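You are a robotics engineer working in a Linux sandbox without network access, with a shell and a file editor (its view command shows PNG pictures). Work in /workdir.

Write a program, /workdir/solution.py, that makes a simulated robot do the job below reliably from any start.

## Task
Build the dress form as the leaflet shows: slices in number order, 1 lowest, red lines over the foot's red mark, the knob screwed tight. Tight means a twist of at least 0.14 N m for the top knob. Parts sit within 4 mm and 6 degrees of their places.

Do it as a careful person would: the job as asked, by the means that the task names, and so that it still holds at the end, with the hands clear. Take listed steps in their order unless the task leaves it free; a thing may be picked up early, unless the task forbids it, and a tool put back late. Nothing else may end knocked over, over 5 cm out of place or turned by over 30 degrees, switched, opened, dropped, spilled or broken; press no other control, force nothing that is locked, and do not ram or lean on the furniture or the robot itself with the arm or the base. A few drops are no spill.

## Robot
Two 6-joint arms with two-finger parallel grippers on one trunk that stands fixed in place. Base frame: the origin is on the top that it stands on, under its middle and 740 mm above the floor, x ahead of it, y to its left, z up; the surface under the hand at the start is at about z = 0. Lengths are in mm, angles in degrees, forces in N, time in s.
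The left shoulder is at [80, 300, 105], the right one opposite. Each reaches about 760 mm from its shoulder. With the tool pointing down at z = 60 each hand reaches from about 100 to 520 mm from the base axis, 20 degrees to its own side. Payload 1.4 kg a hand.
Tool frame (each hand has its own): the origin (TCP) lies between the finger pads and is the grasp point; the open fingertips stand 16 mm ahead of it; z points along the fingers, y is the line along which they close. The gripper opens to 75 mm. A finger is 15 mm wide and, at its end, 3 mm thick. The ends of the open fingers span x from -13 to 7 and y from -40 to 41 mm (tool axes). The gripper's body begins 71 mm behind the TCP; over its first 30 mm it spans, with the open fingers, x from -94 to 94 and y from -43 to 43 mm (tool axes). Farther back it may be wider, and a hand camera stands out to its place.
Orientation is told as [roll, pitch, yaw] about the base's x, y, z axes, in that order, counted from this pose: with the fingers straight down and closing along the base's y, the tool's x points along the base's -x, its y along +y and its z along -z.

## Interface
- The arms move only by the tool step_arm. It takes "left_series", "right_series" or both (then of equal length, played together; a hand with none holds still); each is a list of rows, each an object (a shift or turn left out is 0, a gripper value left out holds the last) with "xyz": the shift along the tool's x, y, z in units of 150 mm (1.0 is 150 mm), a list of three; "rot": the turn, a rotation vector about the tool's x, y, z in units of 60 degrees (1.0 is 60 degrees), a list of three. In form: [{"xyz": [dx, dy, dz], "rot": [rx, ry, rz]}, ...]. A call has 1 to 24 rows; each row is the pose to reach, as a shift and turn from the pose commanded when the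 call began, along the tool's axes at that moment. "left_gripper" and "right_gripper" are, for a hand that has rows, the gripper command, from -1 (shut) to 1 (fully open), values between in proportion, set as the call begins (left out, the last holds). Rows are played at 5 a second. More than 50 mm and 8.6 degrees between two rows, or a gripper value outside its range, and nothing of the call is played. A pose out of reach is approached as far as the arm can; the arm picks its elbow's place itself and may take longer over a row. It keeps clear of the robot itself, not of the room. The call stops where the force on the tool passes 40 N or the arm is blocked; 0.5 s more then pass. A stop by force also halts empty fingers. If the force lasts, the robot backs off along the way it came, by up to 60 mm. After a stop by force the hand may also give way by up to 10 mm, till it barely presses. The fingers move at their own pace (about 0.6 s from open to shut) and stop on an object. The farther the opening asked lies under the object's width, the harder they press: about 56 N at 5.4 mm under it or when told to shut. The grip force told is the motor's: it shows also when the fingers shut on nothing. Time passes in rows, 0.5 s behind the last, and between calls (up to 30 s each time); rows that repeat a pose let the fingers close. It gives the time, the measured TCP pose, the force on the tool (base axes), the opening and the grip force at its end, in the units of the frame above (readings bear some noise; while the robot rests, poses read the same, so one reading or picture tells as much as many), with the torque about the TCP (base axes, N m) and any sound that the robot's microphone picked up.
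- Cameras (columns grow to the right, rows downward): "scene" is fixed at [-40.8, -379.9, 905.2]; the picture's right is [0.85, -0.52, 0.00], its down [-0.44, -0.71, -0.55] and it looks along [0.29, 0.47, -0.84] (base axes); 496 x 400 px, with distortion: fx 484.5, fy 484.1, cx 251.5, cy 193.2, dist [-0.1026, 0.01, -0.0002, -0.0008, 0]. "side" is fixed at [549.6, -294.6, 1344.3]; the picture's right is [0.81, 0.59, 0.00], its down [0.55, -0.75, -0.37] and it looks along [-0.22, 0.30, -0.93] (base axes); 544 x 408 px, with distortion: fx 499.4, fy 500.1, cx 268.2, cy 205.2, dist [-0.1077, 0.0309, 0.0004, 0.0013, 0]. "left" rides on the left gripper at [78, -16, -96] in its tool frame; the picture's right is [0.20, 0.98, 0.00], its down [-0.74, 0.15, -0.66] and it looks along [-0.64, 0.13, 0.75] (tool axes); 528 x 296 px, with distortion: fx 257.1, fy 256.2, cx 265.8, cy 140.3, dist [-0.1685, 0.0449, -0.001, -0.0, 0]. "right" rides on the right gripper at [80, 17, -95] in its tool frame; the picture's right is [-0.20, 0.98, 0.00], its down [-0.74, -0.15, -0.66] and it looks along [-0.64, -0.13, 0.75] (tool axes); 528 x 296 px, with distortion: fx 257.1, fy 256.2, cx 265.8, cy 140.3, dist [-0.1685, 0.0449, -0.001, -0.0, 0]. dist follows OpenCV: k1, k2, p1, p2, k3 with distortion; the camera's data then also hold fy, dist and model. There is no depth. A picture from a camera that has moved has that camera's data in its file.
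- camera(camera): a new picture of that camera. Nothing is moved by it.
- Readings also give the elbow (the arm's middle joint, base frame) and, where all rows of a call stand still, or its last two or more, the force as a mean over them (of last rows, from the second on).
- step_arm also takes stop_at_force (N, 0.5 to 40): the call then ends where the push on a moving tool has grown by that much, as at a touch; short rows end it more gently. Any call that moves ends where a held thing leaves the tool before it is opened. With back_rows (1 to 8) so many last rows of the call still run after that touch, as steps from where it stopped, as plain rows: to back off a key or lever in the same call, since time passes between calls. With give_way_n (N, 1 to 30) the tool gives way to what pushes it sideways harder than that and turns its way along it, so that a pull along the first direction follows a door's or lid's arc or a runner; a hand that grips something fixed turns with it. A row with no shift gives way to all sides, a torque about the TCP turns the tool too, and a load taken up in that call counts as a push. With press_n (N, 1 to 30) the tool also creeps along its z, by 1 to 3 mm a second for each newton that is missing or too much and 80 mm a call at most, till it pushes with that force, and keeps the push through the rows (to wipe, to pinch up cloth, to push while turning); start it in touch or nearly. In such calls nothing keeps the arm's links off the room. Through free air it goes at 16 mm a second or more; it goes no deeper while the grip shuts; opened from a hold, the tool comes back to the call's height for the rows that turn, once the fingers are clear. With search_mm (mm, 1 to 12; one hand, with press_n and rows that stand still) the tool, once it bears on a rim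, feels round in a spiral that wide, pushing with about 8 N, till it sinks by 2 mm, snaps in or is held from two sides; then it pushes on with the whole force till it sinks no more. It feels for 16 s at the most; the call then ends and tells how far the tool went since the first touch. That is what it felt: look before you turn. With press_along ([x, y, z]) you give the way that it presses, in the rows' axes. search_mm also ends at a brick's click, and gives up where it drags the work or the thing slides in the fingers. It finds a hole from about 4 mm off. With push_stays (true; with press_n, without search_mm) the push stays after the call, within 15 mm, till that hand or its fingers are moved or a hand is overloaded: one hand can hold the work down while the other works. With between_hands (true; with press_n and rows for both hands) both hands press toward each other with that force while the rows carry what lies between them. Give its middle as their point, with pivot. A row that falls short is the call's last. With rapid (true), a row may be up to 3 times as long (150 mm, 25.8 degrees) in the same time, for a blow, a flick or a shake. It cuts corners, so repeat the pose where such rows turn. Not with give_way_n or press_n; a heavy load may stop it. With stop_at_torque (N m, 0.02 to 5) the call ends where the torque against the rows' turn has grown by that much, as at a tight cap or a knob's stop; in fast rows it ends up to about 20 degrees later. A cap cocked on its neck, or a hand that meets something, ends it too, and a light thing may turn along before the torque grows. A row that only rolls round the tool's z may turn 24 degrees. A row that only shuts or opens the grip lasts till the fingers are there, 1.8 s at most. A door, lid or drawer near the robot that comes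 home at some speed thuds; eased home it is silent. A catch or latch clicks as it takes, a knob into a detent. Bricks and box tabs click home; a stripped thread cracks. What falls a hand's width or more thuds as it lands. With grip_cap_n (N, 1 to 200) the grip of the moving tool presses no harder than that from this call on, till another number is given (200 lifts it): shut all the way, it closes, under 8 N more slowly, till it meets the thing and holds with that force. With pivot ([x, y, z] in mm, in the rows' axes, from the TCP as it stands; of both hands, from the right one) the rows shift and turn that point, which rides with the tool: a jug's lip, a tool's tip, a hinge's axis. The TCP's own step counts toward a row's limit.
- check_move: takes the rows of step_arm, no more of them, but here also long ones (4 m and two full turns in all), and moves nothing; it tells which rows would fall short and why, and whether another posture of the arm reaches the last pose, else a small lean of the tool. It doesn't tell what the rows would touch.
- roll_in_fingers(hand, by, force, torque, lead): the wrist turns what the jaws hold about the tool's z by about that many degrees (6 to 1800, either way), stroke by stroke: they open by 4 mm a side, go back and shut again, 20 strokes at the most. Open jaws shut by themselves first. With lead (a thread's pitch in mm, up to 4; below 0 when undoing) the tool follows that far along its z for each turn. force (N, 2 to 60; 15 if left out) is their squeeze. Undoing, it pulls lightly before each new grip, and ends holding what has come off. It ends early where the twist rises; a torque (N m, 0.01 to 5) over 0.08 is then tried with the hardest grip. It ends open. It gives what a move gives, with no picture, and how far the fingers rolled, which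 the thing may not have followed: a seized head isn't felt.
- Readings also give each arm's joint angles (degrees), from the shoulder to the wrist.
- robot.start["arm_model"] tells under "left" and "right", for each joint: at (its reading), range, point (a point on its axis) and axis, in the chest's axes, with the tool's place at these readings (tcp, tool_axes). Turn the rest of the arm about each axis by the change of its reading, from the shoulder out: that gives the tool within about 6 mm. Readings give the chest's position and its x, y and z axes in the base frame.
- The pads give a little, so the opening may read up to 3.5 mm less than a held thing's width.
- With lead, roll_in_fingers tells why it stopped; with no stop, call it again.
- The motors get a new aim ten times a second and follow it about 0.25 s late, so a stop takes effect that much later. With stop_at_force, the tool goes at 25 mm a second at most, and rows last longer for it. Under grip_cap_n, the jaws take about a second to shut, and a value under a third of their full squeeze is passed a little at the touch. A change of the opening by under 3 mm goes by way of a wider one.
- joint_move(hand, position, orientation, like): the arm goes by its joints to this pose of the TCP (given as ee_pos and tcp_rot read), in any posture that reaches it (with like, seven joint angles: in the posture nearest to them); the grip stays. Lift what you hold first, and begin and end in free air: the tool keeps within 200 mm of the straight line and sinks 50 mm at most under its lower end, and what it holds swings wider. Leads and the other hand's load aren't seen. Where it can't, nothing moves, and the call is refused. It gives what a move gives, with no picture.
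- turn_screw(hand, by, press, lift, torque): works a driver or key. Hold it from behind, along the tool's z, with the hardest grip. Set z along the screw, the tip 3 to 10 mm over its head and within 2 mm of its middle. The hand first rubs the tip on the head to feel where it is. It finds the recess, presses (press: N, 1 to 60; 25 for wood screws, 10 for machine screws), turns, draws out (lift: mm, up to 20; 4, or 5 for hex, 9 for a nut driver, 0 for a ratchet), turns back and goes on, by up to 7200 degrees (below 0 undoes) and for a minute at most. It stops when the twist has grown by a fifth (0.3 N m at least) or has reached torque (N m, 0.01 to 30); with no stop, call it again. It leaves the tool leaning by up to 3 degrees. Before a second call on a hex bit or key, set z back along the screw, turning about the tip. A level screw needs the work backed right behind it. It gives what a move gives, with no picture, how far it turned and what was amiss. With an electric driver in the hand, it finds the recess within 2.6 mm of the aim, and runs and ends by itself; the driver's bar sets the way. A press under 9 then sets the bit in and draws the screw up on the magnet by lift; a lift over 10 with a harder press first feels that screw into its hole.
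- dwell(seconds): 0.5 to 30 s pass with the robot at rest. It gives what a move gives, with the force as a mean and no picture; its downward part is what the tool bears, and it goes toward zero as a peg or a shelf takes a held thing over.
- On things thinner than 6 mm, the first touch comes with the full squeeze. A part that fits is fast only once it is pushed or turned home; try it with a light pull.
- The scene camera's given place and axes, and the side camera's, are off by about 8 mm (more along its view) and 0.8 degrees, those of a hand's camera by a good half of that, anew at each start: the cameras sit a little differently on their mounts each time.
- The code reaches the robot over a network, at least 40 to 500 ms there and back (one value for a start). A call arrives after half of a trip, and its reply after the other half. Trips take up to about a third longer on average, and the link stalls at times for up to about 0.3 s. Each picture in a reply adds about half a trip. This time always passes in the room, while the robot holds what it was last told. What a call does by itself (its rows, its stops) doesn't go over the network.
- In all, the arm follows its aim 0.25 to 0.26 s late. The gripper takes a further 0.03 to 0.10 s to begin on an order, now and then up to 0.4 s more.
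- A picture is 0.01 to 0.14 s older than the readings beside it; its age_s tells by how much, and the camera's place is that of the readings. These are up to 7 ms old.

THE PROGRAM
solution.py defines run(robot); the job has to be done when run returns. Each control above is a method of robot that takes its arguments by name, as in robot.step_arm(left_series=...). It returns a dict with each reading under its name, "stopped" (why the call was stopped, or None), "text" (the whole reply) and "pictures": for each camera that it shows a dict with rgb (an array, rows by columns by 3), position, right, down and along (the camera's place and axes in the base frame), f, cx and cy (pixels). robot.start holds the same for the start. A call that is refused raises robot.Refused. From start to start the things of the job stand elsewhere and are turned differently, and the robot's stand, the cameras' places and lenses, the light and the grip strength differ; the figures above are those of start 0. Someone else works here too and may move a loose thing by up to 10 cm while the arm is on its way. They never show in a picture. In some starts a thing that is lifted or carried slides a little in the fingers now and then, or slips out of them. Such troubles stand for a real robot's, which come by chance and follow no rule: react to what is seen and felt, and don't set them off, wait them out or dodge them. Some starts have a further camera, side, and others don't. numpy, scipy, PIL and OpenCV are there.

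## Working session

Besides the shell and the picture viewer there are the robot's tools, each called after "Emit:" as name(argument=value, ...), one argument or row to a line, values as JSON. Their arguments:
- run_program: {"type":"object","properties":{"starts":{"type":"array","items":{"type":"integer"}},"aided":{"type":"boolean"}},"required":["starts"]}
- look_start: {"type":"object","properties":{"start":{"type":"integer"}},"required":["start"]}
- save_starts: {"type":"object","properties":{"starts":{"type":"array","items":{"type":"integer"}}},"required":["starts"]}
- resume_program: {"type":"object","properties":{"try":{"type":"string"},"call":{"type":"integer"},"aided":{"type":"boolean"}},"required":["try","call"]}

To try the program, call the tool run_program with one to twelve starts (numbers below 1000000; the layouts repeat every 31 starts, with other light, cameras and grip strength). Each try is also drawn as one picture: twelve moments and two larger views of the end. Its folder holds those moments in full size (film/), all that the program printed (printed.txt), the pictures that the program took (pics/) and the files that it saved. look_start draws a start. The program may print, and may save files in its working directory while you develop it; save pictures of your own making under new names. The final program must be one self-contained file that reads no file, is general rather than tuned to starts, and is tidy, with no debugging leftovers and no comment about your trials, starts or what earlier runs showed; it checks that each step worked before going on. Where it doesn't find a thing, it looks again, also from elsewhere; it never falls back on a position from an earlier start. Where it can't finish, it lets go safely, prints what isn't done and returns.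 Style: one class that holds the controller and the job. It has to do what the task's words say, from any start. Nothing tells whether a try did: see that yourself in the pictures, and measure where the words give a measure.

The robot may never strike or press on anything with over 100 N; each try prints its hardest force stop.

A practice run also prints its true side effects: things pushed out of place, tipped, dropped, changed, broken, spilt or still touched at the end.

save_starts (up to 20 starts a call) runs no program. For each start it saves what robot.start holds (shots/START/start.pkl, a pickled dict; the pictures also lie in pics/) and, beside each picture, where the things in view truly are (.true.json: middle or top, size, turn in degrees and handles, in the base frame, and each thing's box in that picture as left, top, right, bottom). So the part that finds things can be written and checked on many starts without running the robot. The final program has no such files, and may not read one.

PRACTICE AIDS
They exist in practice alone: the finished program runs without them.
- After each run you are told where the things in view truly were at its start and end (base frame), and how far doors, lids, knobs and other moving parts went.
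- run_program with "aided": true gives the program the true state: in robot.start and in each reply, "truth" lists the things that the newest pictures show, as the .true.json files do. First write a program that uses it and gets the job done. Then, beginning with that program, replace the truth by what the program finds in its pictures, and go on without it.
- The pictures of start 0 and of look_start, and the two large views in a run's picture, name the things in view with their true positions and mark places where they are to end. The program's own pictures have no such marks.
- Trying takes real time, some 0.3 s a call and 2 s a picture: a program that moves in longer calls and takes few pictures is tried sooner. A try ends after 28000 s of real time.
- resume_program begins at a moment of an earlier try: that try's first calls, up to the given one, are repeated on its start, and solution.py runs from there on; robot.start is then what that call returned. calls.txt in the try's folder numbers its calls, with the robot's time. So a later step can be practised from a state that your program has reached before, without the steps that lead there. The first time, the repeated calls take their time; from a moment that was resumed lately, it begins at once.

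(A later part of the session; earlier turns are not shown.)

```bash
cd /workdir && grep -n stroke runs/017_start3/detail.txt | head -60; cat d2.py
```

```text
50:584 stroke 0 w 25.0 lag [ 0.1 -0.6  0.5] [ 0.1 -0.4  0.4 -0.7  0.5  0.4] T [0.04, 0.04, 0.0] F [0.1, -0.4, 0.1]  [] knob [300.0, 169.0, 261.0] -121.0 foot -41.0
51:588 stroke 1 w 25.0 lag [ 0.1 -0.6  0.5] [ 0.  -0.3  0.3 -0.7  0.5  0.4] T [-0.05, -0.16, 0.03] F [-1.0, 0.3, 0.8]  [] knob [300.0, 169.0, 260.0] 155.0 foot -41.0
52:592 stroke 2 w 24.6 lag [ 0.1 -0.4  0.1] [-0.  -0.1  0.2 -0.5  0.2  0. ] T [-0.02, -0.16, 0.03] F [-1.2, -1.1, 0.6]  [] knob [300.0, 169.0, 260.0] 72.0 foot -41.0
53:596 stroke 3 w 25.0 lag [ 0.2 -0.4  0.2] [-0.1 -0.2  0.3 -0.5  0.3  0.1] T [0.02, -0.05, 0.04] F [-0.8, 0.3, -0.3]  [] knob [300.0, 169.0, 260.0] -11.0 foot -41.0
54:600 stroke 4 w 25.0 lag [ 0.2 -0.2  0.2] [-0.  -0.1  0.4 -0.5  0.3  0.1] T [0.05, -0.06, 0.0] F [-0.9, -0.6, -0.5]  [] knob [300.0, 169.0, 260.0] -96.0 foot -41.0
55:604 stroke 5 w 24.6 lag [ 0.2 -0.5  0.3] [-0.  -0.3  0.3 -0.5  0.4  0.1] T [-0.07, -0.11, 0.03] F [-0.9, 0.4, 1.0]  [] knob [300.0, 169.0, 259.0] -179.0 foot -41.0
56:608 stroke 6 w 25.0 lag [ 0.4 -0.1  0.3] [ 0.1  0.   0.3 -0.4  0.5  0.2] T [0.05, -0.18, 0.04] F [-2.3, 0.0, -0.7]  [] knob [300.0, 169.0, 259.0] 97.0 foot -41.0
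57:612 stroke 7 w 25.0 lag [-0.  -0.4  0.2] [-0.  -0.3  0.7 -0.8  0.2  0.2] T [0.02, -0.02, -0.02] F [-1.9, -0.7, 0.8]  [] knob [300.0, 169.0, 259.0] 13.0 foot -41.0
58:616 stroke 8 w 24.6 lag [ 0.3 -0.2  0.5] [ 0.1 -0.1  0.4 -0.6  0.6  0.4] T [0.05, -0.04, 0.05] F [-1.3, 0.1, 0.4]  [] knob [300.0, 169.0, 259.0] -70.0 foot -41.0
59:620 stroke 9 w 25.0 lag [-0.2 -0.3  0.2] [-0.2 -0.3  0.7 -0.8 -0.1  0.1] T [0.04, -0.04, -0.01] F [-0.5, -1.2, 0.4]  [] knob [300.0, 169.0, 258.0] -153.0 foot -41.0
60:624 stroke 10 w 25.0 lag [ 0.3 -0.4  0.1] [-0.2 -0.1  0.3 -0.4  0.3 -0.2] T [0.01, -0.17, 0.03] F [-3.0, -1.0, -0.2]  [] knob [300.0, 169.0, 258.0] 123.0 foot -41.0
61:628 stroke 11 w 24.6 lag [ 0.1 -0.5  0.2] [-0.  -0.3  0.6 -0.8  0.3  0.1] T [0.06, -0.05, 0.05] F [-1.1, -1.0, 0.1]  [] knob [300.0, 169.0, 258.0] 39.0 foot -41.0
62:632 stroke 12 w 25.0 lag [ 0.1 -0.1  0.4] [ 0.1 -0.1  0.5 -0.7  0.3  0.4] T [0.05, -0.08, 0.02] F [-0.6, -0.7, 0.1]  [] knob [300.0, 169.0, 258.0] -45.0 foot -41.0
63:636 stroke 13 w 25.0 lag [-0.  -0.2  0. ] [-0.2 -0.   0.4 -0.5 -0.  -0.2] T [0.01, 0.08, 0.05] F [-1.1, -1.6, 0.7]  [] knob [300.0, 169.0, 258.0] -129.0 foot -41.0
64:640 stroke 14 w 24.6 lag [-0.1 -0.3  0. ] [ 0.1  0.1  0.2 -0.6  0.   0.1] T [0.06, -0.11, -0.01] F [-0.7, -0.4, 0.1]  [] knob [300.0, 169.0, 257.0] 147.0 foot -41.0
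65:644 stroke 15 w 25.0 lag [-0.1 -0.1  0.1] [-0.1  0.   0.4 -0.6 -0.1 -0. ] T [0.07, -0.04, -0.05] F [-1.0, -1.4, -0.6]  [] knob [300.0, 169.0, 257.0] 64.0 foot -41.0
66:648 stroke 16 w 25.0 lag [-0.1 -0.4  0.3] [ 0.1 -0.2  0.4 -0.8  0.2  0.3] T [-0.03, 0.03, 0.01] F [0.0, -0.4, -0.3]  [] knob [300.0, 169.0, 257.0] -20.0 foot -41.0
67:652 stroke 17 w 24.6 lag [-0.  -0.4  0. ] [-0.1 -0.1  0.4 -0.7  0.  -0.1] T [0.15, -0.13, 0.05] F [-0.3, -1.0, 1.2]  [] knob [300.0, 169.0, 257.0] -104.0 foot -41.0
68:656 stroke 18 w 24.8 lag [-0.1  0.2  0.2] [-0.1  0.3 -0.1 -0.2 -0.1  0.2] T [0.03, 0.05, 0.04] F [0.2, 0.6, 1.8]  [] knob [300.0, 169.0, 256.0] 173.0 foot -41.0
69:660 stroke 19 w 25.1 lag [-0.1 -0.2  0.2] [-0.1 -0.1  0.6 -0.8  0.1  0.2] T [0.04, -0.05, 0.03] F [-1.2, 0.0, 0.3]  [] knob [300.0, 169.0, 256.0] 90.0 foot -41.0
70:664 stroke 20 w 24.7 lag [-0.2 -0.3 -0.1] [-0.1 -0.   0.5 -0.7 -0.2 -0.2] T [0.09, -0.07, 0.05] F [-1.0, -0.8, 0.9]  [] knob [300.0, 169.0, 256.0] 5.0 foot -41.0
71:668 stroke 21 w 24.8 lag [-0.1 -0.2  0.1] [ 0.1 -0.1  0.5 -0.8  0.1  0.3] T [0.01, 0.01, 0.03] F [-1.1, -0.9, 0.1]  [] knob [300.0, 169.0, 256.0] -77.0 foot -41.0
72:672 stroke 22 w 25.1 lag [-0.1  0.1  0.1] [-0.1  0.3 -0.  -0.2 -0.1 -0. ] T [0.0, -0.06, -0.01] F [0.9, 0.2, 2.1]  [] knob [300.0, 169.0, 255.0] -161.0 foot -41.0
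73:676 stroke 23 w 24.7 lag [ 0. -0.  0.] [ 0.1  0.4 -0.  -0.4  0.1  0.1] T [0.06, -0.2, 0.06] F [-1.3, -1.0, -0.2]  [] knob [300.0, 169.0, 255.0] 115.0 foot -41.0
74:680 stroke 24 w 24.7 lag [-0.2 -0.4  0.2] [ 0.1 -0.1  0.3 -0.9  0.1  0.3] T [0.03, 0.08, 0.03] F [1.2, -1.4, -0.5]  [] knob [300.0, 169.0, 255.0] 32.0 foot -41.0
75:684 stroke 25 w 24.6 lag [-0.3  0.4  0.7] [ 0.2  0.2  0.4 -0.9  0.1  1.2] T [0.01, -0.05, 0.23] F [-0.4, -1.8, -0.4]  [] knob [299.0, 169.0, 255.0] -35.0 foot -42.0
76:688 stroke 26 w 20.2 lag [-2.2 -0.1 -0.9] [ 0.1  0.1  0.2 -1.1 -2.3  0.3] T [0.06, -0.08, 0.07] F [-1.6, -2.4, 0.3]  [] knob [293.0, 171.0, 255.0] -44.0 foot -49.0
class X(Dbg):
    def main(s):
        h=s.builder; s.verbose=1
        s.stack('neck'); s.stack('collar'); s.snap('knob'); s.start_knob(); s.say('knob z',s.load_place(h)); s.snap('started')
        s.held[h]=None; s.stacked.append('knob'); s.grip(h,42)
        P,A=s.knob_arc(); Q=s.joints_for(h,P,A); s.say('arc',len(Q),Q[0],Q[-1])
        s.slide(h,P[len(P)//2],A[len(P)//2]); s.play(h,Q[len(P)//2::-1]); s.snap('arc')
        for k in range(32):
            s.play(h,np.vstack([Q[:1]]*5+[Q,Q[-1:]]),0,grip_cap_n=25)
            r=s.reading; lag=to_rotvec(s.chain(h,s.joints(h))[1]@s.chain(h,s.aim[h])[1].T)
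            txt=('stroke',k,'w',s.opening(h),'lag',lag,(s.joints(h)-s.aim[h]).round(2),'T',r[h+'_ft_torque'],'F',r[h+'_force'],r['stopped'] or '',[r[x] for x in r if 'sound' in x])
            s.play(h,[Q[-1]]*4,42); v=s.look(h); T=s.robot.T
            s.say(*txt,'knob',T['knob']['centre'],T['knob']['yaw'],'foot',T['slice 9']['yaw'])
            s.play(h,Q[::-1])
def run(robot):
    B=X(robot,'/workdir/runs/016_start3/snap_neck_509.pkl'); guarded(B,B.main)
```

```bash
cd /workdir && cat src/a_head.py src/ab_parts.py src/b_shapes.py
```

```text
"""Builds the dress form: stem, hem plate, slices 1 to 9, neck and collar go on the rod, then the knob.

Lengths are in mm and angles in degrees. The arms' readings are some millimetres and degrees off, so
a Kalman filter learns each arm's errors, together with the places of the parts, from the edges that
the hand cameras see. All planning is done in that corrected frame.
"""
import contextlib
import itertools
from types import SimpleNamespace

import cv2
import numpy as np
from scipy import ndimage
from scipy.spatial import cKDTree
from scipy.spatial.transform import Rotation

SIDE = {"left": 1, "right": -1}
JOINT_LOW = np.array([-148., -88, 2, -88, 2, -118])
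JOINT_HIGH = np.array([173., 118, 175, 88, 178, 118])
FINGERS_DOWN = np.diag([-1., 1, -1])
WRIST_TO_TCP = np.array([44, 0, 166.3])
UP = np.array([0., 0, 1])
FULL_OPEN = 75.0
ROOM_CORNER, ROOM_SIZE, ROOM_CELL = np.array([-96., -600, 0]), np.array([864, 1504, 400]), 8

# Joint angles that keep an arm out of the way, and those from which its camera overlooks the table.
PARKED = np.array([-60., -5, 70, 60, 90, 0])
SURVEY = np.array([
    [45, -10, 85, 76, 60, 100], [25, 5, 69, 76, 45, 95], [0, -12, 93, 76, 45, 105], [-25, 5, 73, 76, 40, 100],
    [-50, -10, 88, 76, 45, 95], [-75, 10, 68, 76, 40, 100], [-60, -5, 83, 76, 135, -105],
    [-40, 10, 65, 76, 135, -100], [-15, -10, 88, 76, 135, -100], [10, 5, 69, 76, 140, -95],
    [35, -5, 83, 76, 135, -105], [55, 10, 66, 76, 135, -100]], float)

# Spread of an arm's unknown errors, in the order of the filter's state.
ARM_ERRORS = np.concatenate([
    [0.8, 0.8, 0.8, 3.5, 3.5, 3.5],         # joint offsets
    [4.0, 4.0, 4.0, 0.5, 0.5, 0.5],         # camera mount: shift, turn
    [5.0, 5.0, 5.0, 0.7, 1.0, 0.01],        # arm base: shift, turn
    [0.01, 0.1, 0.1, 1.0, 1.0, 1.0],        # sag per N m of gravity load
    [0.12, 0.05, 0.05, 0.05, 0.05, 0.1],    # play, to the side of the last motion
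    [0.01, 0.05, 0.05, 0.15, 0.15, 0.15],   # play, to the side of the gravity load
    [0.06, 0.05, 0.05, 0.1, 0.1, 0.1],      # what is left over, which holds only near one posture
])

# The hand as balls in the tool frame: x, y, z, radius. The fingers' y counts from the pad outward.
FINGER_BALLS = np.array([[4.5, 1, 13.5, 3], [-2.5, 1, 13.5, 3], [4.5, 0.5, 5, 4], [-7, 0.5, 5, 4], [3, 0.5, -5, 6],
                         [-13, 0.5, -5, 6], [0, 1.5, -18, 9], [-19, 1.5, -18, 9], [-3, 5, -36, 13], [-25, 5, -36, 13],
                         [-5, 10, -56, 16], [-32, 10, -56, 16], [-58, 10, -64, 14]])
BODY_BALLS = np.array([[x, y, -78, 19] for x in (-7, -36, -65) for y in (-30, 0, 30)]
                      + [[-84, 0, -92, 19]] + [[-44, 0, z, 35] for z in (-110, -140, -170, -200)], float)
CAMERA_BALLS = np.array([[5, -6, -121, 11], [25, -9, -120, 11], [45, -12, -119, 11], [65, -15, -117, 11],
                         [91, -18, -110, 20]], float)

# The arms' bases and the camera pole as upright cylinders: x, y, radius, height.
ROBOT_POSTS = [(60, 300, 55, 150), (60, -300, 55, 150), (0, 0, 52, 50), (0, 0, 44, 68), (0, 0, 32, 125), (-3, 0, 26, 1000)]


class Trouble(Exception):
    """A step did not work."""


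def rot(axis, angle):
    """Rotation matrices about x, y or z (axis 0, 1 or 2) for an array of angles."""
    angle = np.radians(angle)
    i, j = (axis + 1) % 3, (axis + 2) % 3
    matrix = np.zeros(np.shape(angle) + (3, 3))
    matrix[..., axis, axis] = 1
    matrix[..., i, i] = matrix[..., j, j] = np.cos(angle)
    matrix[..., j, i] = np.sin(angle)
    matrix[..., i, j] = -np.sin(angle)
    return matrix


def from_rotvec(vector):
    return Rotation.from_rotvec(vector, degrees=True).as_matrix()


def to_rotvec(matrix):
    return Rotation.from_matrix(matrix).as_rotvec(degrees=True)


def apply(matrix, vector):
    return (matrix @ np.asarray(vector, float)[..., None])[..., 0]


def inverse(matrix):
    return np.swapaxes(matrix, -1, -2)


def wrap(angle):
    return (angle + 180) % 360 - 180


def length(vector):
    return np.linalg.norm(vector, axis=-1)


def unit(vector):
    return vector / (length(vector)[..., None] + 1e-12)


def bearing(vector):
    return np.degrees(np.arctan2(vector[..., 1], vector[..., 0]))


def hand_axes(heading, tilt):
    """Tool axes with a level closing line and the fingers tilted from straight down toward the heading."""
    return rot(2, heading) @ rot(1, -np.asarray(tilt)) @ FINGERS_DOWN




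SLICES = [f"slice {number}" for number in range(1, 10)]
PARTS = ["stem", "hem plate"] + SLICES + ["neck", "collar", "knob"]
THINGS = ["foot"] + PARTS

# Turned things: radius and height along the outline, from the lower rim to the top's hole or middle.
PROFILES = {
    "foot": [(52, 0), (53.3, 8), (52.7, 12.2), (19.8, 13), (17, 20), (0.1, 20)],
    "stem": [(16, 0), (16, 4), (11.7, 9.2), (13, 15.8), (11.8, 24.9), (15.6, 25.9), (16, 32), (5.8, 32)],
    "hem plate": [(26.5, 0), (26.6, 9), (5.9, 9)],
    "neck": [(12.9, 0), (13.1, 18), (5.8, 18)],
    "collar": [(14.6, 0), (14.7, 9), (6, 9)],
    "knob": [(11.5, 0), (12.7, 17.5), (11, 20.4), (3.7, 25.9), (0.1, 27)],
}
# The rod: half width and height of its square shaft and lead-in, then radius and height of its round stud.
SHAFT = [(4, 20), (4, 234), (2.5, 240)]
STUD = [(2.5, 240.5), (2.5, 249.7)]
ROD_TOP = 250.0
KNOB_REST = 247.5
FOOT_MARK = [(-9.7, -27.6, 13.3), (9.7, -27.6, 13.3), (0, -51.2, 13.3)]

# The torso at every half slice, from below: half length, depth to the red line's side, depth behind.
TORSO = np.array([
    (40.9, 25.4, 27.5), (42.5, 26.7, 28.8), (43.1, 27.1, 29.7), (42.2, 27.1, 28.6), (41.2, 26.5, 28.4),
    (38.3, 25.2, 25.5), (35.1, 24.0, 23.1), (31.7, 21.8, 20.8), (29.5, 20.8, 19.7), (30.3, 21.5, 19.7),
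    (31.4, 23.0, 20.7), (33.2, 26.7, 22.0), (35.5, 30.0, 22.6), (37.1, 29.0, 23.4), (38.5, 28.0, 24.3),
    (41.5, 24.2, 23.2), (43.6, 20.3, 22.3), (38.3, 17.6, 19.6), (25.2, 15.6, 16.9)])
TORSO_ROUNDNESS = 2.4
SLICE_HEIGHT = 17.0
SLICE_HOLE = 4.3

# The pen strokes of the numbers 1 to 9, which stand on both ends of a slice's top.
NUMBERS = [
    [[(-4.7, 5.2), (-0.2, 6.8), (-0.2, -6.3)], [(-4.3, -6.3), (4.5, -6.3)]],
    [[(-4.8, 3.3), (-3.8, 5.7), (-0.4, 6.7), (2.9, 5.7), (3.8, 3), (2.6, 0.5), (-3.2, -3.7), (-4.8, -6.3),
      (4.2, -6.3)]],
    [[(-4.3, 4), (-3.2, 6.2), (-0.2, 6.8), (2.8, 6), (3.8, 3.7), (2.3, 1.2), (-1, 0.5), (2.7, -0.2), (4.2, -2.8),
      (3, -5.5), (-0.2, -6.3), (-3.3, -5.7), (-4.7, -3.3)]],
    [[(2.2, -6.3), (2.2, 6.8), (-4.8, -3), (4.8, -3)]],
    [[(3.7, 6.7), (-3.5, 6.7), (-4, 0.5), (0, 1.7), (3.2, 0.3), (4.3, -2.5), (3, -5.5), (-0.2, -6.3), (-3.2, -5.7),
      (-4.5, -3.8)]],
    [[(0.2, 3.3), (-1.8, 4.7), (-4.1, 3.5), (-5.1, -0.2), (-4.1, -3.5), (-2, -4.5), (0, -3.5), (0.7, -1.3),
      (-0.1, 0.7), (-2, 1.3), (-4.6, -0.2)], [(4, -3.8), (4, -4.3)]],
    [[(-4.5, 6.7), (4.3, 6.7), (1, 1.2), (-1, -3.3), (-1.5, -6.3)]],
    [[(0, 0.5), (3, 1.3), (4, 3.7), (3, 6), (0, 6.7), (-3, 6), (-4, 3.7), (-3, 1.3), (3.2, -0.5), (4.3, -3.2),
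      (3.2, -5.8), (0, -6.5), (-3.2, -5.8), (-4.3, -3.2), (-3.2, -0.5), (0, 0.5)]],
    [[(0.3, 0.3), (-2.5, -1.3), (-4.7, -0.5), (-5.3, 1.7), (-4.5, 3.8), (-2.5, 4.7), (-0.3, 3.7), (0.5, 0.3),
      (-0.3, -3.2), (-2.5, -4.3), (-4.8, -3.2)], [(3.7, -3.5), (3.7, -4)]],
]

# A finger's sections along the tool's z: z, x of the near and the far side, inner and outer y of the near side.
FINGER = np.array([(-60, 8.5, -52, 1.4, 24), (-55.1, 8.6, -45.5, 2, 24), (-13.7, 8.7, -25.8, 0.2, 6.7),
                   (14.1, 7.6, -5.3, -0.1, 2.3)])

# Grips: how far over a part's base the fingertips end, the way in, and the tilts from straight down to try.
TIP_HEIGHTS = {"stem": 8.0, "hem plate": 1.0, "collar": 1.0}
FOOT_GRIP_HEIGHT = 215.0
FOOT_LIFT = 42.0
ROD_OPENING = 48.0
APPROACH = 60.0
ROD_TILTS = np.array([32., 35, 38, 41, 44])
ROD_TRIES = [(0, 0), (2, 0), (-2, 0), (0, 2), (0, -2), (4, 0), (-4, 0), (0, 0)]
TABLE_TILTS = np.array([-28., -18, -9, 0, 10, 20, 28, 35, 42])


class DressFormBuilder:
    """Finds the parts, plans the arms' moves and builds the dress form."""

    def __init__(self, robot):
        self.robot = robot
        self.reading = dict(robot.start)
        self.random = np.random.default_rng(0)
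        self.way = {hand: np.zeros(6) for hand in SIDE}
        self.aim = {hand: self.joints(hand) for hand in SIDE}
        self.aim_lost = set()
        self.shapes = self.make_shapes()
        self.patterns = self.make_patterns()
        self.held = {hand: None for hand in SIDE}
        self.stacked = []
        self.known = set()
        self.first_scores = {}
        self.builder = self.table = self.room = self.first_places = None
        self.start_filter()

    # ---------------------------------------------------------------- shapes

    @staticmethod
    def mesh(rings, marks=()):
        """Faces and edges of a body given by counter-clockwise rings from below, and the edges of its marks.

        An edge has two ends, two normals, and a kind: smooth (0), sharp (1) or dark on its left (2).
        The spans tell where the pads meet the body, for every 5 degrees of the hand's heading.
        """
        steps = np.ceil(length(np.diff(rings, axis=0)).max(1) / 4).astype(int)
        rings = np.concatenate([rings[:1] * [0, 0, 1]] + [np.linspace(low, high, count, endpoint=False)
                                                          for low, high, count in zip(rings, rings[1:], steps)]
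                               + [rings[-1:], rings[-1:] * 0 + rings[-1].mean(0) - 0.01 * UP])
        ahead = np.roll(rings, -1, 1)
        faces = np.stack([rings[:-1], ahead[:-1], ahead[1:], rings[1:]], 2)
        normals = unit(np.cross(faces[:, :, 2] - faces[:, :, 0], faces[:, :, 3] - faces[:, :, 1]))
        edges = np.concatenate([np.stack([rings[1:-1], ahead[1:-1], normals[:-1], normals[1:]], 2),
                                np.stack([rings[1:-2], rings[2:-1], np.roll(normals, 1, 1)[1:-1], normals[1:-1]], 2)])
        kinds = ((edges[:, :, 2] * edges[:, :, 3]).sum(-1) < 0.7).astype(int)
        kinds[len(rings) - 3] = 1
        drawn = [np.stack([mark, np.roll(mark, -1, 0), 0 * mark + UP, 0 * mark + UP], 1) for mark in marks]
        turned = rings.reshape(-1, 3) @ rot(2, np.arange(0, 360, 5))
        across = turned[..., 1] * (np.abs(turned[..., 0]) < 8)
        return SimpleNamespace(faces=faces.reshape(-1, 4, 3), normals=normals.reshape(-1, 3),
                               spans=np.c_[across.min(1), across.max(1)],
                               edges=np.concatenate([edges.reshape(-1, 4, 3)] + drawn),
                               kinds=np.concatenate([kinds.ravel(), np.full(sum(map(len, marks)), 2)]),
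                               height=rings[..., 2].max(), radius=length(rings[..., :2]).max())

    @staticmethod
    def torso_ring(size):
        angle = np.radians(np.arange(0, 360, 6))
        circle = np.stack([np.cos(angle), np.sin(angle)], -1)
        oval = circle / ((np.abs(circle) ** TORSO_ROUNDNESS).sum(-1, keepdims=True)) ** (1 / TORSO_ROUNDNESS)
        return oval * np.where(oval < 0, size[:2], size[::2])

    @staticmethod
    def ink(number):
        """The marks on a slice's top at 10 pixels a mm, y growing with the row: 1 black, 2 red."""
        half_length, front, _ = TORSO[2 * number]
        image = np.zeros((1001, 1001), np.uint8)
        for end, stroke in itertools.product((-1, 1), NUMBERS[number - 1]):
            line = 500 + 10 * (np.array(stroke) + [end * (half_length + SLICE_HOLE) / 2, 0])
            cv2.polylines(image, [np.round(line).astype(np.int32)], False, 1, 15 if number in (6, 9) else 20)
        hole = round(10 * SLICE_HOLE)
        image[500 - hole:501 + hole, 500 - hole:501 + hole] = 1
        image[500 - round(10 * front):410, 487:514] = 2
        return image

    def make_shapes(self):
        def level(ring, height):
            return np.c_[ring, np.full(len(ring), height)]

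        shapes = {}
        for name, profile in PROFILES.items():
            circle = rot(2, np.arange(0, 360, 5 if name == "foot" else 10))[:, :2, 0]
            corners = np.array(FOOT_MARK, float)
            marks = [np.linspace(corners, np.roll(corners, -1, 0), 17)[1:-1].swapaxes(0, 1).reshape(-1, 3)]
            shapes[name] = self.mesh(np.array([level(radius * circle, z) for radius, z in profile]),
                                     marks if name == "foot" else ())
        for number, name in enumerate(SLICES, 1):
            sizes = np.vander(np.linspace(0, 2, 5), 3) @ np.polyfit(range(3), TORSO[2 * number - 2:2 * number + 1], 2)
            rings = [level(self.torso_ring(size), z) for size, z in zip(sizes, np.linspace(0, SLICE_HEIGHT, 5))]
            outlines = cv2.findContours(self.ink(number), cv2.RETR_LIST, cv2.CHAIN_APPROX_NONE)[0]
            marks = [level(outline[::-14, 0] / 10 - 50, SLICE_HEIGHT) for outline in outlines]
            shapes[name] = self.mesh(np.array(rings + [rings[-1] * [0.05, 0.05, 1]]), marks)
            shapes[name].kinds[length(shapes[name].edges[:, 0, :2]) < 3] = 0
        circle = rot(2, np.arange(15, 360, 30))[:, :2, 0]
        square = circle / np.abs(circle).max(1, keepdims=True)
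        shapes["rod"] = self.mesh(np.array([level(half * square, z - ROD_TOP) for half, z in SHAFT]
                                           + [level(radius * circle, z - ROD_TOP) for radius, z in STUD]))
        heights = shapes["rod"].edges[:, :2, 2] + ROD_TOP
        shapes["rod"].kinds[heights.max(1) > SHAFT[1][1]] = 0
        shapes["rod"].kinds[np.isclose(heights, SHAFT[1][1]).all(1)] = 1
        for side in (1, -1):
            shapes["finger", side] = self.mesh(np.array([
                level(np.array([(near, inner), (near, outer), (far, outer), (far, 0)])[::side] * [1, side], z)
                for z, near, far, inner, outer in FINGER]))
            shapes["finger", side].kinds[:] = 0
        return shapes

    @staticmethod
    def markings(colour):
        """Fine detail in brightness and in redness, from a view from above at 1.5 mm a pixel."""
        tone = np.log(colour + 0.08)
        tone = np.dstack([tone[..., 1], 1.5 * (tone[..., 0] - tone[..., 1])])
        return np.tanh(8 * (cv2.GaussianBlur(tone, (0, 0), 0.5) - cv2.GaussianBlur(tone, (0, 0), 2)))

    def make_patterns(self):
        """Each slice's markings at every 5 degrees of yaw, and the weight of each pixel."""
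        patterns, weights = [], []
        for number in range(1, 10):
            top, counted = (cv2.fillPoly(np.zeros((1001, 1001), np.uint8),
                                         [np.int32(500.5 + 10 * self.torso_ring(size))], 1)
                            for size in (TORSO[2 * number], np.maximum(TORSO[2 * number], [34, 19, 19]) - 2))
            colours = np.float32([(0.72, 0.62, 0.48), (0.9, 0.8, 0.62), (0.25, 0.22, 0.18), (0.8, 0.2, 0.15)])
            image = cv2.GaussianBlur(np.dstack([colours[top + self.ink(number)], counted]), (0, 0), 11)
            for yaw in range(0, 360, 5):
                turn = 15 * rot(2, -yaw)[:2, :2]
                small = cv2.warpAffine(image, np.c_[turn, 500 - turn @ [32, 32]], (65, 65),
                                       flags=cv2.WARP_INVERSE_MAP, borderMode=cv2.BORDER_REPLICATE)
                weights.append(np.repeat(small[..., 3].ravel(), 2))
                pattern = self.markings(small[..., :3]).ravel()
                patterns.append(pattern * weights[-1] / np.sqrt(pattern ** 2 @ weights[-1]))
        return np.array(patterns), np.array(weights)
```

```bash
cd /workdir && cat src/c_arm.py
```

```text
    # ---------------------------------------------------------------- kinematics

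    @staticmethod
    def chain(hand, q):
        """Nominal TCP, tool axes, joint centres (shoulder to wrist) and wrist link axes at joint angles q."""
        side = SIDE[hand]
        plane = rot(2, -side * q[..., 0])
        shoulder = np.array([60, 300 * side, 105]) + apply(plane, [20, 0, 0])
        elbow = shoulder + apply(plane @ rot(1, q[..., 1]), [0, 0, 264])
        fourth = elbow + apply(plane @ rot(1, q[..., 1] + q[..., 2] - 90), [245, 0, 60])
        link = plane @ rot(1, q[..., 1] + q[..., 2] + q[..., 3] - 180)
        wrist = fourth + apply(link, [0, 0, -74])
        axes = link @ rot(0, side * (q[..., 4] - 90)) @ rot(2, side * q[..., 5]) @ FINGERS_DOWN
        return wrist + apply(axes, WRIST_TO_TCP), axes, (shoulder, elbow, fourth, wrist), link

    @staticmethod
    def nominal_joints(hand, point, axes):
        """Joint angles of the nominal arm for a pose; a pose too far away gets an elbow beyond its range."""
        side = SIDE[hand]
        wrist = point - apply(axes, WRIST_TO_TCP) - [60, 300 * side, 105]
        plane = bearing(wrist)
        turn = rot(2, -plane) @ axes @ FINGERS_DOWN
        pitch = np.arctan2(turn[..., 0, 2], turn[..., 2, 2])
        out = length(wrist[..., :2]) - 20 + 74 * np.sin(pitch)
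        up = wrist[..., 2] + 74 * np.cos(pitch)
        span = np.hypot(out, up)
        upper = np.arctan2(out, up) - np.arccos(np.clip((span ** 2 + 6071) / (528 * span), -1, 1))
        fore = np.degrees(np.arctan2(60, 245) - np.arctan2(up - 264 * np.cos(upper), out - 264 * np.sin(upper)))
        upper = np.degrees(upper)
        return np.stack([-side * plane, upper, wrap(fore - upper) + 90 - 90 * (span > 513),
                         wrap(np.degrees(pitch) - fore + 90),
                         90 + side * np.degrees(np.arcsin(np.clip(-turn[..., 1, 2], -1, 1))),
                         side * np.degrees(np.arctan2(turn[..., 1, 0], turn[..., 1, 1]))], -1)

    def gravity_load(self, hand, q):
        """Rough torque of the arm's own weight about each joint, in N m."""
        side = SIDE[hand]
        point, axes, (shoulder, elbow, fourth, wrist), link = self.chain(hand, q)
        masses = [(1.4, (shoulder + elbow) / 2), (1.0, (elbow + fourth) / 2), (0.45, fourth), (0.4, wrist),
                  (0.9, point + apply(axes, [-35, 0, -90]))]
        joints = [(shoulder, link[..., 1], 0), (elbow, link[..., 1], 1), (fourth, link[..., 1], 3),
                  (wrist, side * link[..., 0], 4), (wrist, -side * axes[..., 2], 4)]
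        loads = [np.zeros(q.shape[:-1])]
        for centre, axis, first in joints:
            lever = sum(mass * (place - centre) for mass, place in masses[first:])
            loads.append(9.81e-3 * (lever[..., 0] * axis[..., 1] - lever[..., 1] * axis[..., 0]))
        return np.stack(loads, -1)

    def joint_errors(self, hand, q, errors, way=0):
        load = self.gravity_load(hand, q)
        return (errors[..., :6] + errors[..., 18:24] * load + errors[..., 24:30] * way
                + errors[..., 30:36] * np.tanh(load / 0.1) + errors[..., 36:42])

    def true_chain(self, hand, q, errors=None, way=0):
        """Like chain, but where the arm truly is when its joints read q."""
        errors = self.errors(hand) if errors is None else errors
        point, axes, centres, link = self.chain(hand, q + self.joint_errors(hand, q, errors, way))
        base, lean = np.array([60, 300 * SIDE[hand], 0]), from_rotvec(errors[..., 15:18])
        point, *centres = [base + errors[..., 12:15] + apply(lean, p - base) for p in (point, *centres)]
        return point, lean @ axes, centres, lean @ link

    def joints_for(self, hand, point, axes):
        """The joint readings at which the tool truly has this pose."""
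        errors = self.errors(hand)
        base, lean = np.array([60, 300 * SIDE[hand], 0]), from_rotvec(errors[15:18])
        q = self.nominal_joints(hand, base + apply(lean.T, point - base - errors[12:15]), lean.T @ axes)
        return q - self.joint_errors(hand, q - errors[:6], errors)

    def joint_room(self, hand, q):
        """Degrees left to the nearest limit, of the readings or of the true angles."""
        true = q + self.joint_errors(hand, q, self.errors(hand))
        return np.minimum(np.minimum(q, true) - JOINT_LOW, JOINT_HIGH - np.maximum(q, true)).min(-1)

    def read_pose(self, hand):
        turn = Rotation.from_euler("xyz", self.reading[hand + "_tcp_rot"], degrees=True).as_matrix()
        return np.array(self.reading[hand + "_ee_pos"], float), turn @ FINGERS_DOWN

    def joints(self, hand):
        """The joint readings, worked out from the finer pose reading unless the arm is in another posture."""
        told = np.delete(self.reading[hand + "_joint angles"], 2)
        q = self.nominal_joints(hand, *self.read_pose(hand))
        return q if np.abs(q - told).max() < 2 else told

    def pose(self, hand):
        return self.true_chain(hand, self.joints(hand), way=self.way[hand])[:2]

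    def opening(self, hand):
        return self.reading[hand + "_grip_width"]

    # ---------------------------------------------------------------- clearance and routes

    def balls(self, hand, q, opening, load=None):
        """Centres and radii of balls round the arm: fingers and load first, then hand, wrist and links."""
        point, axes, (shoulder, elbow, fourth, wrist), link = self.true_chain(hand, q)
        finger = FINGER_BALLS + [0, opening / 2, 0, 0]
        local = [finger, finger * [1, -1, 1, 1], CAMERA_BALLS * [1, SIDE[hand], 1, 1], BODY_BALLS]
        local = np.vstack(local if load is None else [load] + local)
        links = [(wrist + apply(link, [55, 0, 0]), 40), (fourth + apply(link, [55, 0, -30]), 38), (fourth, 48)]
        links += [(elbow + (fourth - elbow) * part, 42) for part in (0.8, 0.6, 0.4, 0.2)]
        links += [(shoulder + (elbow - shoulder) * part, 60 if part == 1 else 42) for part in (1, 0.8, 0.6, 0.4, 0.2)]
        centres = np.concatenate([point[..., None, :] + local[:, :3] @ inverse(axes),
                                  np.stack([centre for centre, _ in links], -2)], -2)
        return centres, np.concatenate([local[:, 3], [radius for _, radius in links]])

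    def clearance(self, hand, q, opening, load=None, skip=(), low=False, other_at=None):
        """Least gap between the arm and all else. With low, fingertips and load may come down to the table."""
        centres, radii = self.balls(hand, q, opening, load)
        tips = np.arange(len(radii)) < 2 * len(FINGER_BALLS) + (0 if load is None else len(load))
        gap = centres[..., 2] - radii + 100 * (low & tips)
        posts = self.posts(skip)
        across = np.maximum(length(centres[..., None, :2] - posts[:, :2]) - posts[:, 2], 0)
        above = np.maximum(centres[..., None, 2] - posts[:, 3], 0)
        to_posts = np.hypot(across, above) - radii[:, None]
        to_posts[..., -9:, 0 if hand == "left" else 1] = np.inf
        gap = np.minimum(gap, to_posts.min(-1))
        cells = np.moveaxis((centres - ROOM_CORNER) / ROOM_CELL, -1, 0)
        gap = np.minimum(gap, ndimage.map_coordinates(self.room, cells, order=1, mode="nearest") - radii)
        other = self.other(hand)
        far, far_radii = self.balls(other, self.joints(other) if other_at is None else other_at, FULL_OPEN)
        big = far_radii > 18
        to_other = (length(centres[..., None, :] - far[big]) - far_radii[big]).min(-1) - radii - 25
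        to_self = (length(centres[..., :-9, None, :] - centres[..., None, -5:, :]) - radii[-5:]).min(-1) - radii[:-9]
        # The wrist has to stay out in front of the base's axis, where the posture is unique.
        wrist = self.chain(hand, q)[2][3] - [60, 300 * SIDE[hand], 0]
        out = apply(rot(2, SIDE[hand] * q[..., 0]), wrist)[..., 0]
        return np.min([gap.min(-1), to_other.min(-1), to_self.min(-1) - 5, out - 40], 0)

    def margin(self, hand, points, axes, opening, skip=()):
        """The least room, in mm or half degrees, along paths of poses (the last axis), the other arm parked."""
        q = self.joints_for(hand, points, axes)
        margin = np.array(2 * self.joint_room(hand, q).min(-1) - 2)
        within = margin > -2
        reached = q[within]
        gaps = [self.clearance(hand, reached[first:first + 200], opening, None, skip, True, PARKED).min(-1)
                for first in range(0, len(reached), 200)]
        margin[within] = np.minimum(margin[within], np.concatenate(gaps + [[]]))
        return margin - 100 * ~within

    def route(self, hand, goal, opening, load=None):
        """Joint-space corners of a free way to the goal, found by two random trees; None if there is none."""
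        start = self.joints(hand)
        gaps = self.clearance(hand, np.array([start, goal]), opening, load)
        weight = np.array([7, 8, 6, 4, 3.5, 2.2])

        def free(a, b):
            path = np.linspace(a, b, int(length((b - a) * weight) / 12) + 2)
            wanted = np.minimum(gaps[0] - 2 + 0.15 * length((path - start) * weight),
                                gaps[1] - 2 + 0.15 * length((path - goal) * weight))
            return bool((self.clearance(hand, path, opening, load) > np.minimum(wanted, 22)).all())

        if free(start, goal):
            return [goal]
        trees = [[[start]], [[goal]]]
        for attempt in range(1500):
            grown, met = trees[attempt % 2], trees[1 - attempt % 2]
            aim = start + (goal - start) * self.random.random() + self.random.normal(0, [20, 25, 25, 30, 25, 30])
            aim = np.clip(aim, JOINT_LOW + 12, JOINT_HIGH - 12)
            branch = min(grown, key=lambda way: length((way[-1] - aim) * weight))
            aim = branch[-1] + (aim - branch[-1]) * min(1, 250 / length((aim - branch[-1]) * weight))
            if not free(branch[-1], aim):
                continue
            grown.append(branch + [aim])
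            partner = min(met, key=lambda way: length((way[-1] - aim) * weight))
            if free(aim, partner[-1]):
                corners = (grown[-1] + partner[::-1])[::1 - 2 * (attempt % 2)]
                short, at = [], 0
                while at < len(corners) - 1:
                    at = next(k for k in range(len(corners) - 1, at, -1) if k == at + 1 or free(corners[at], corners[k]))
                    short.append(corners[at])
                return short
        return None

    # ---------------------------------------------------------------- moving

    def note(self, reply):
        """Takes in a reply's readings and keeps track of the way that each joint last turned."""
        before = {hand: self.joints(hand) for hand in SIDE}
        self.reading.update(reply)
        for hand in SIDE:
            self.way[hand] = np.clip(self.way[hand] + (self.joints(hand) - before[hand]) / 0.12, -1, 1)
        return reply

    def play(self, hand, path, opening=None, **options):
        """Commands joint readings, one a row. Tells whether the arm got to the end without a stop."""
        path = np.atleast_2d(path)
        for first in range(0, len(path), 24):
            part = path[first:first + 24]
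            here, here_axes = self.chain(hand, self.aim[hand])[:2]
            points, axes = self.chain(hand, part)[:2]
            rows = [{"xyz": (shift / 150).tolist(), "rot": (turn / 60).tolist()}
                    for shift, turn in zip((points - here) @ here_axes, to_rotvec(here_axes.T @ axes))]
            grip = {} if opening is None else {hand + "_gripper": float(np.clip(opening / 37.5 - 1, -1, 1))}
            reply = self.note(self.robot.step_arm(**{hand + "_series": rows}, **grip, **options))
            if reply["stopped"] or any("out of reach" in key for key in reply):
                self.aim[hand] = self.joints(hand)
                self.aim_lost.add(hand)
                return False
            self.aim[hand] = part[-1]
            if len(part) > 1:
                last_step = part[-1] - part[-2]
                self.way[hand] = np.where(np.abs(last_step) > 0.3, np.sign(last_step), self.way[hand])
        return True

    def rows_between(self, hand, start, goal, stride):
        """Joint readings from start to goal, the tool moving by at most stride and 7 degrees a row."""
        fine = np.linspace(start, goal, 30)
        points, axes = self.chain(hand, fine)[:2]
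        turns = length(to_rotvec(inverse(axes[:-1]) @ axes[1:]))
        count = 29 * max(length(np.diff(points, axis=0)).max() / stride, turns.max() / 7, np.abs(goal - start).max() / 290)
        return np.linspace(start, goal, int(count) + 2)[1:]

    def travel(self, hand, goal, opening=None):
        """Goes to joint readings through free air."""
        for _ in range(3):
            load = self.load_balls(hand)
            corners = self.route(hand, goal, max(self.opening(hand), opening or 0), load)
            if corners is None:
                self.rise(hand, self.pose(hand)[0][2] + 30)
                continue
            corners = [self.aim[hand]] + corners
            path = [self.rows_between(hand, a, b, 42 if load is None else 30) for a, b in zip(corners, corners[1:])]
            arrived = self.play(hand, np.vstack(path), opening)
            self.feel_load(hand)
            if arrived:
                if hand in self.aim_lost:
                    self.renew_aim(hand)
                return
        raise Trouble(f"the {hand} arm found no free way")

    def renew_aim(self, hand):
        """After a stop the commanded pose is known only roughly; a joint move sets it outright."""
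        point, axes = self.chain(hand, self.aim[hand])[:2]
        angles = Rotation.from_matrix(axes @ FINGERS_DOWN).as_euler("xyz", degrees=True)
        with contextlib.suppress(self.robot.Refused):
            self.note(self.robot.joint_move(hand=hand, position=point.tolist(), orientation=angles.tolist(),
                                            like=list(self.reading[hand + "_joint angles"])))
            self.aim_lost.discard(hand)

    def slide(self, hand, point, axes=None, stride=15, lag=0.6):
        """Moves the tool along a straight line, the command leading each joint by its lag, up to so many degrees."""
        here, here_axes = self.pose(hand)
        turn = np.zeros(3) if axes is None else to_rotvec(here_axes.T @ axes)
        count = int(max(length(point - here) / stride, length(turn) / 5)) + 1
        parts = np.arange(count + 1)[:, None] / count
        path = self.joints_for(hand, here + parts * (point - here), here_axes @ from_rotvec(parts * turn))
        path += self.joints(hand) - path[0]
        if self.joint_room(hand, path[1:]).min() < -1.5:
            raise Trouble(f"a pose is out of the {hand} arm's reach")
        step = path[-1] - path[max(count - 3, 0)]
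        way = np.sign(step) * (np.abs(step) > 0.03)
        lead = np.clip(self.aim[hand] - path[0], -lag, lag)
        lead += way * np.clip(0.15 - way * lead, 0, 0.35)
        first = self.rows_between(hand, self.aim[hand], path[1] + lead, 40)
        arrived = self.play(hand, np.vstack([first, path[2:] + lead, path[-1] + lead]))
        self.feel_load(hand)
        if not arrived:
            raise Trouble(f"the {hand} arm was stopped")

    def settle(self, hand, point, axes, within=0.5, lag=1.0):
        """Corrects the pose until friction leaves no more than a small error."""
        for _ in range(4):
            here, here_axes = self.pose(hand)
            if length(point - here) < within and length(to_rotvec(here_axes.T @ axes)) < 0.8:
                break
            self.slide(hand, point, axes, lag=lag)

    def grip(self, hand, opening, force=200):
        """Sets the fingers, the arm at rest, and waits for them."""
        self.play(hand, [self.aim[hand]] * (4 if force == 200 else 6), opening, grip_cap_n=force)

    def rise(self, hand, height):
        """Lifts the tool straight up, tilting it outward no more than the arm needs."""
        here, axes = self.pose(hand)
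        radial = rot(2, self.radial(hand, here))
        leans = radial @ rot(1, -np.arange(70.0)) @ radial.T @ axes
        path = [self.aim[hand]]
        for z in np.linspace(here[2], height, int((height - here[2]) / 12) + 2)[1:]:
            q = self.joints_for(hand, np.r_[here[:2], z], leans)
            goal = q[np.argmax(np.minimum(self.joint_room(hand, q), np.clip((z - here[2] - 30) / 10, 0.5, 10)))]
            path.extend(self.rows_between(hand, path[-1], goal, 30))
        self.play(hand, path[1:])
        self.feel_load(hand)

    def use(self, hand):
        """Gets the other arm out of this one's way."""
        if length(self.aim[self.other(hand)] - PARKED) > 3:
            self.travel(self.other(hand), PARKED)

    @staticmethod
    def radial(hand, point):
        return bearing(point[..., :2] - [60, 300 * SIDE[hand]])

    @staticmethod
    def other(hand):
        return "left" if hand == "right" else "right"
```

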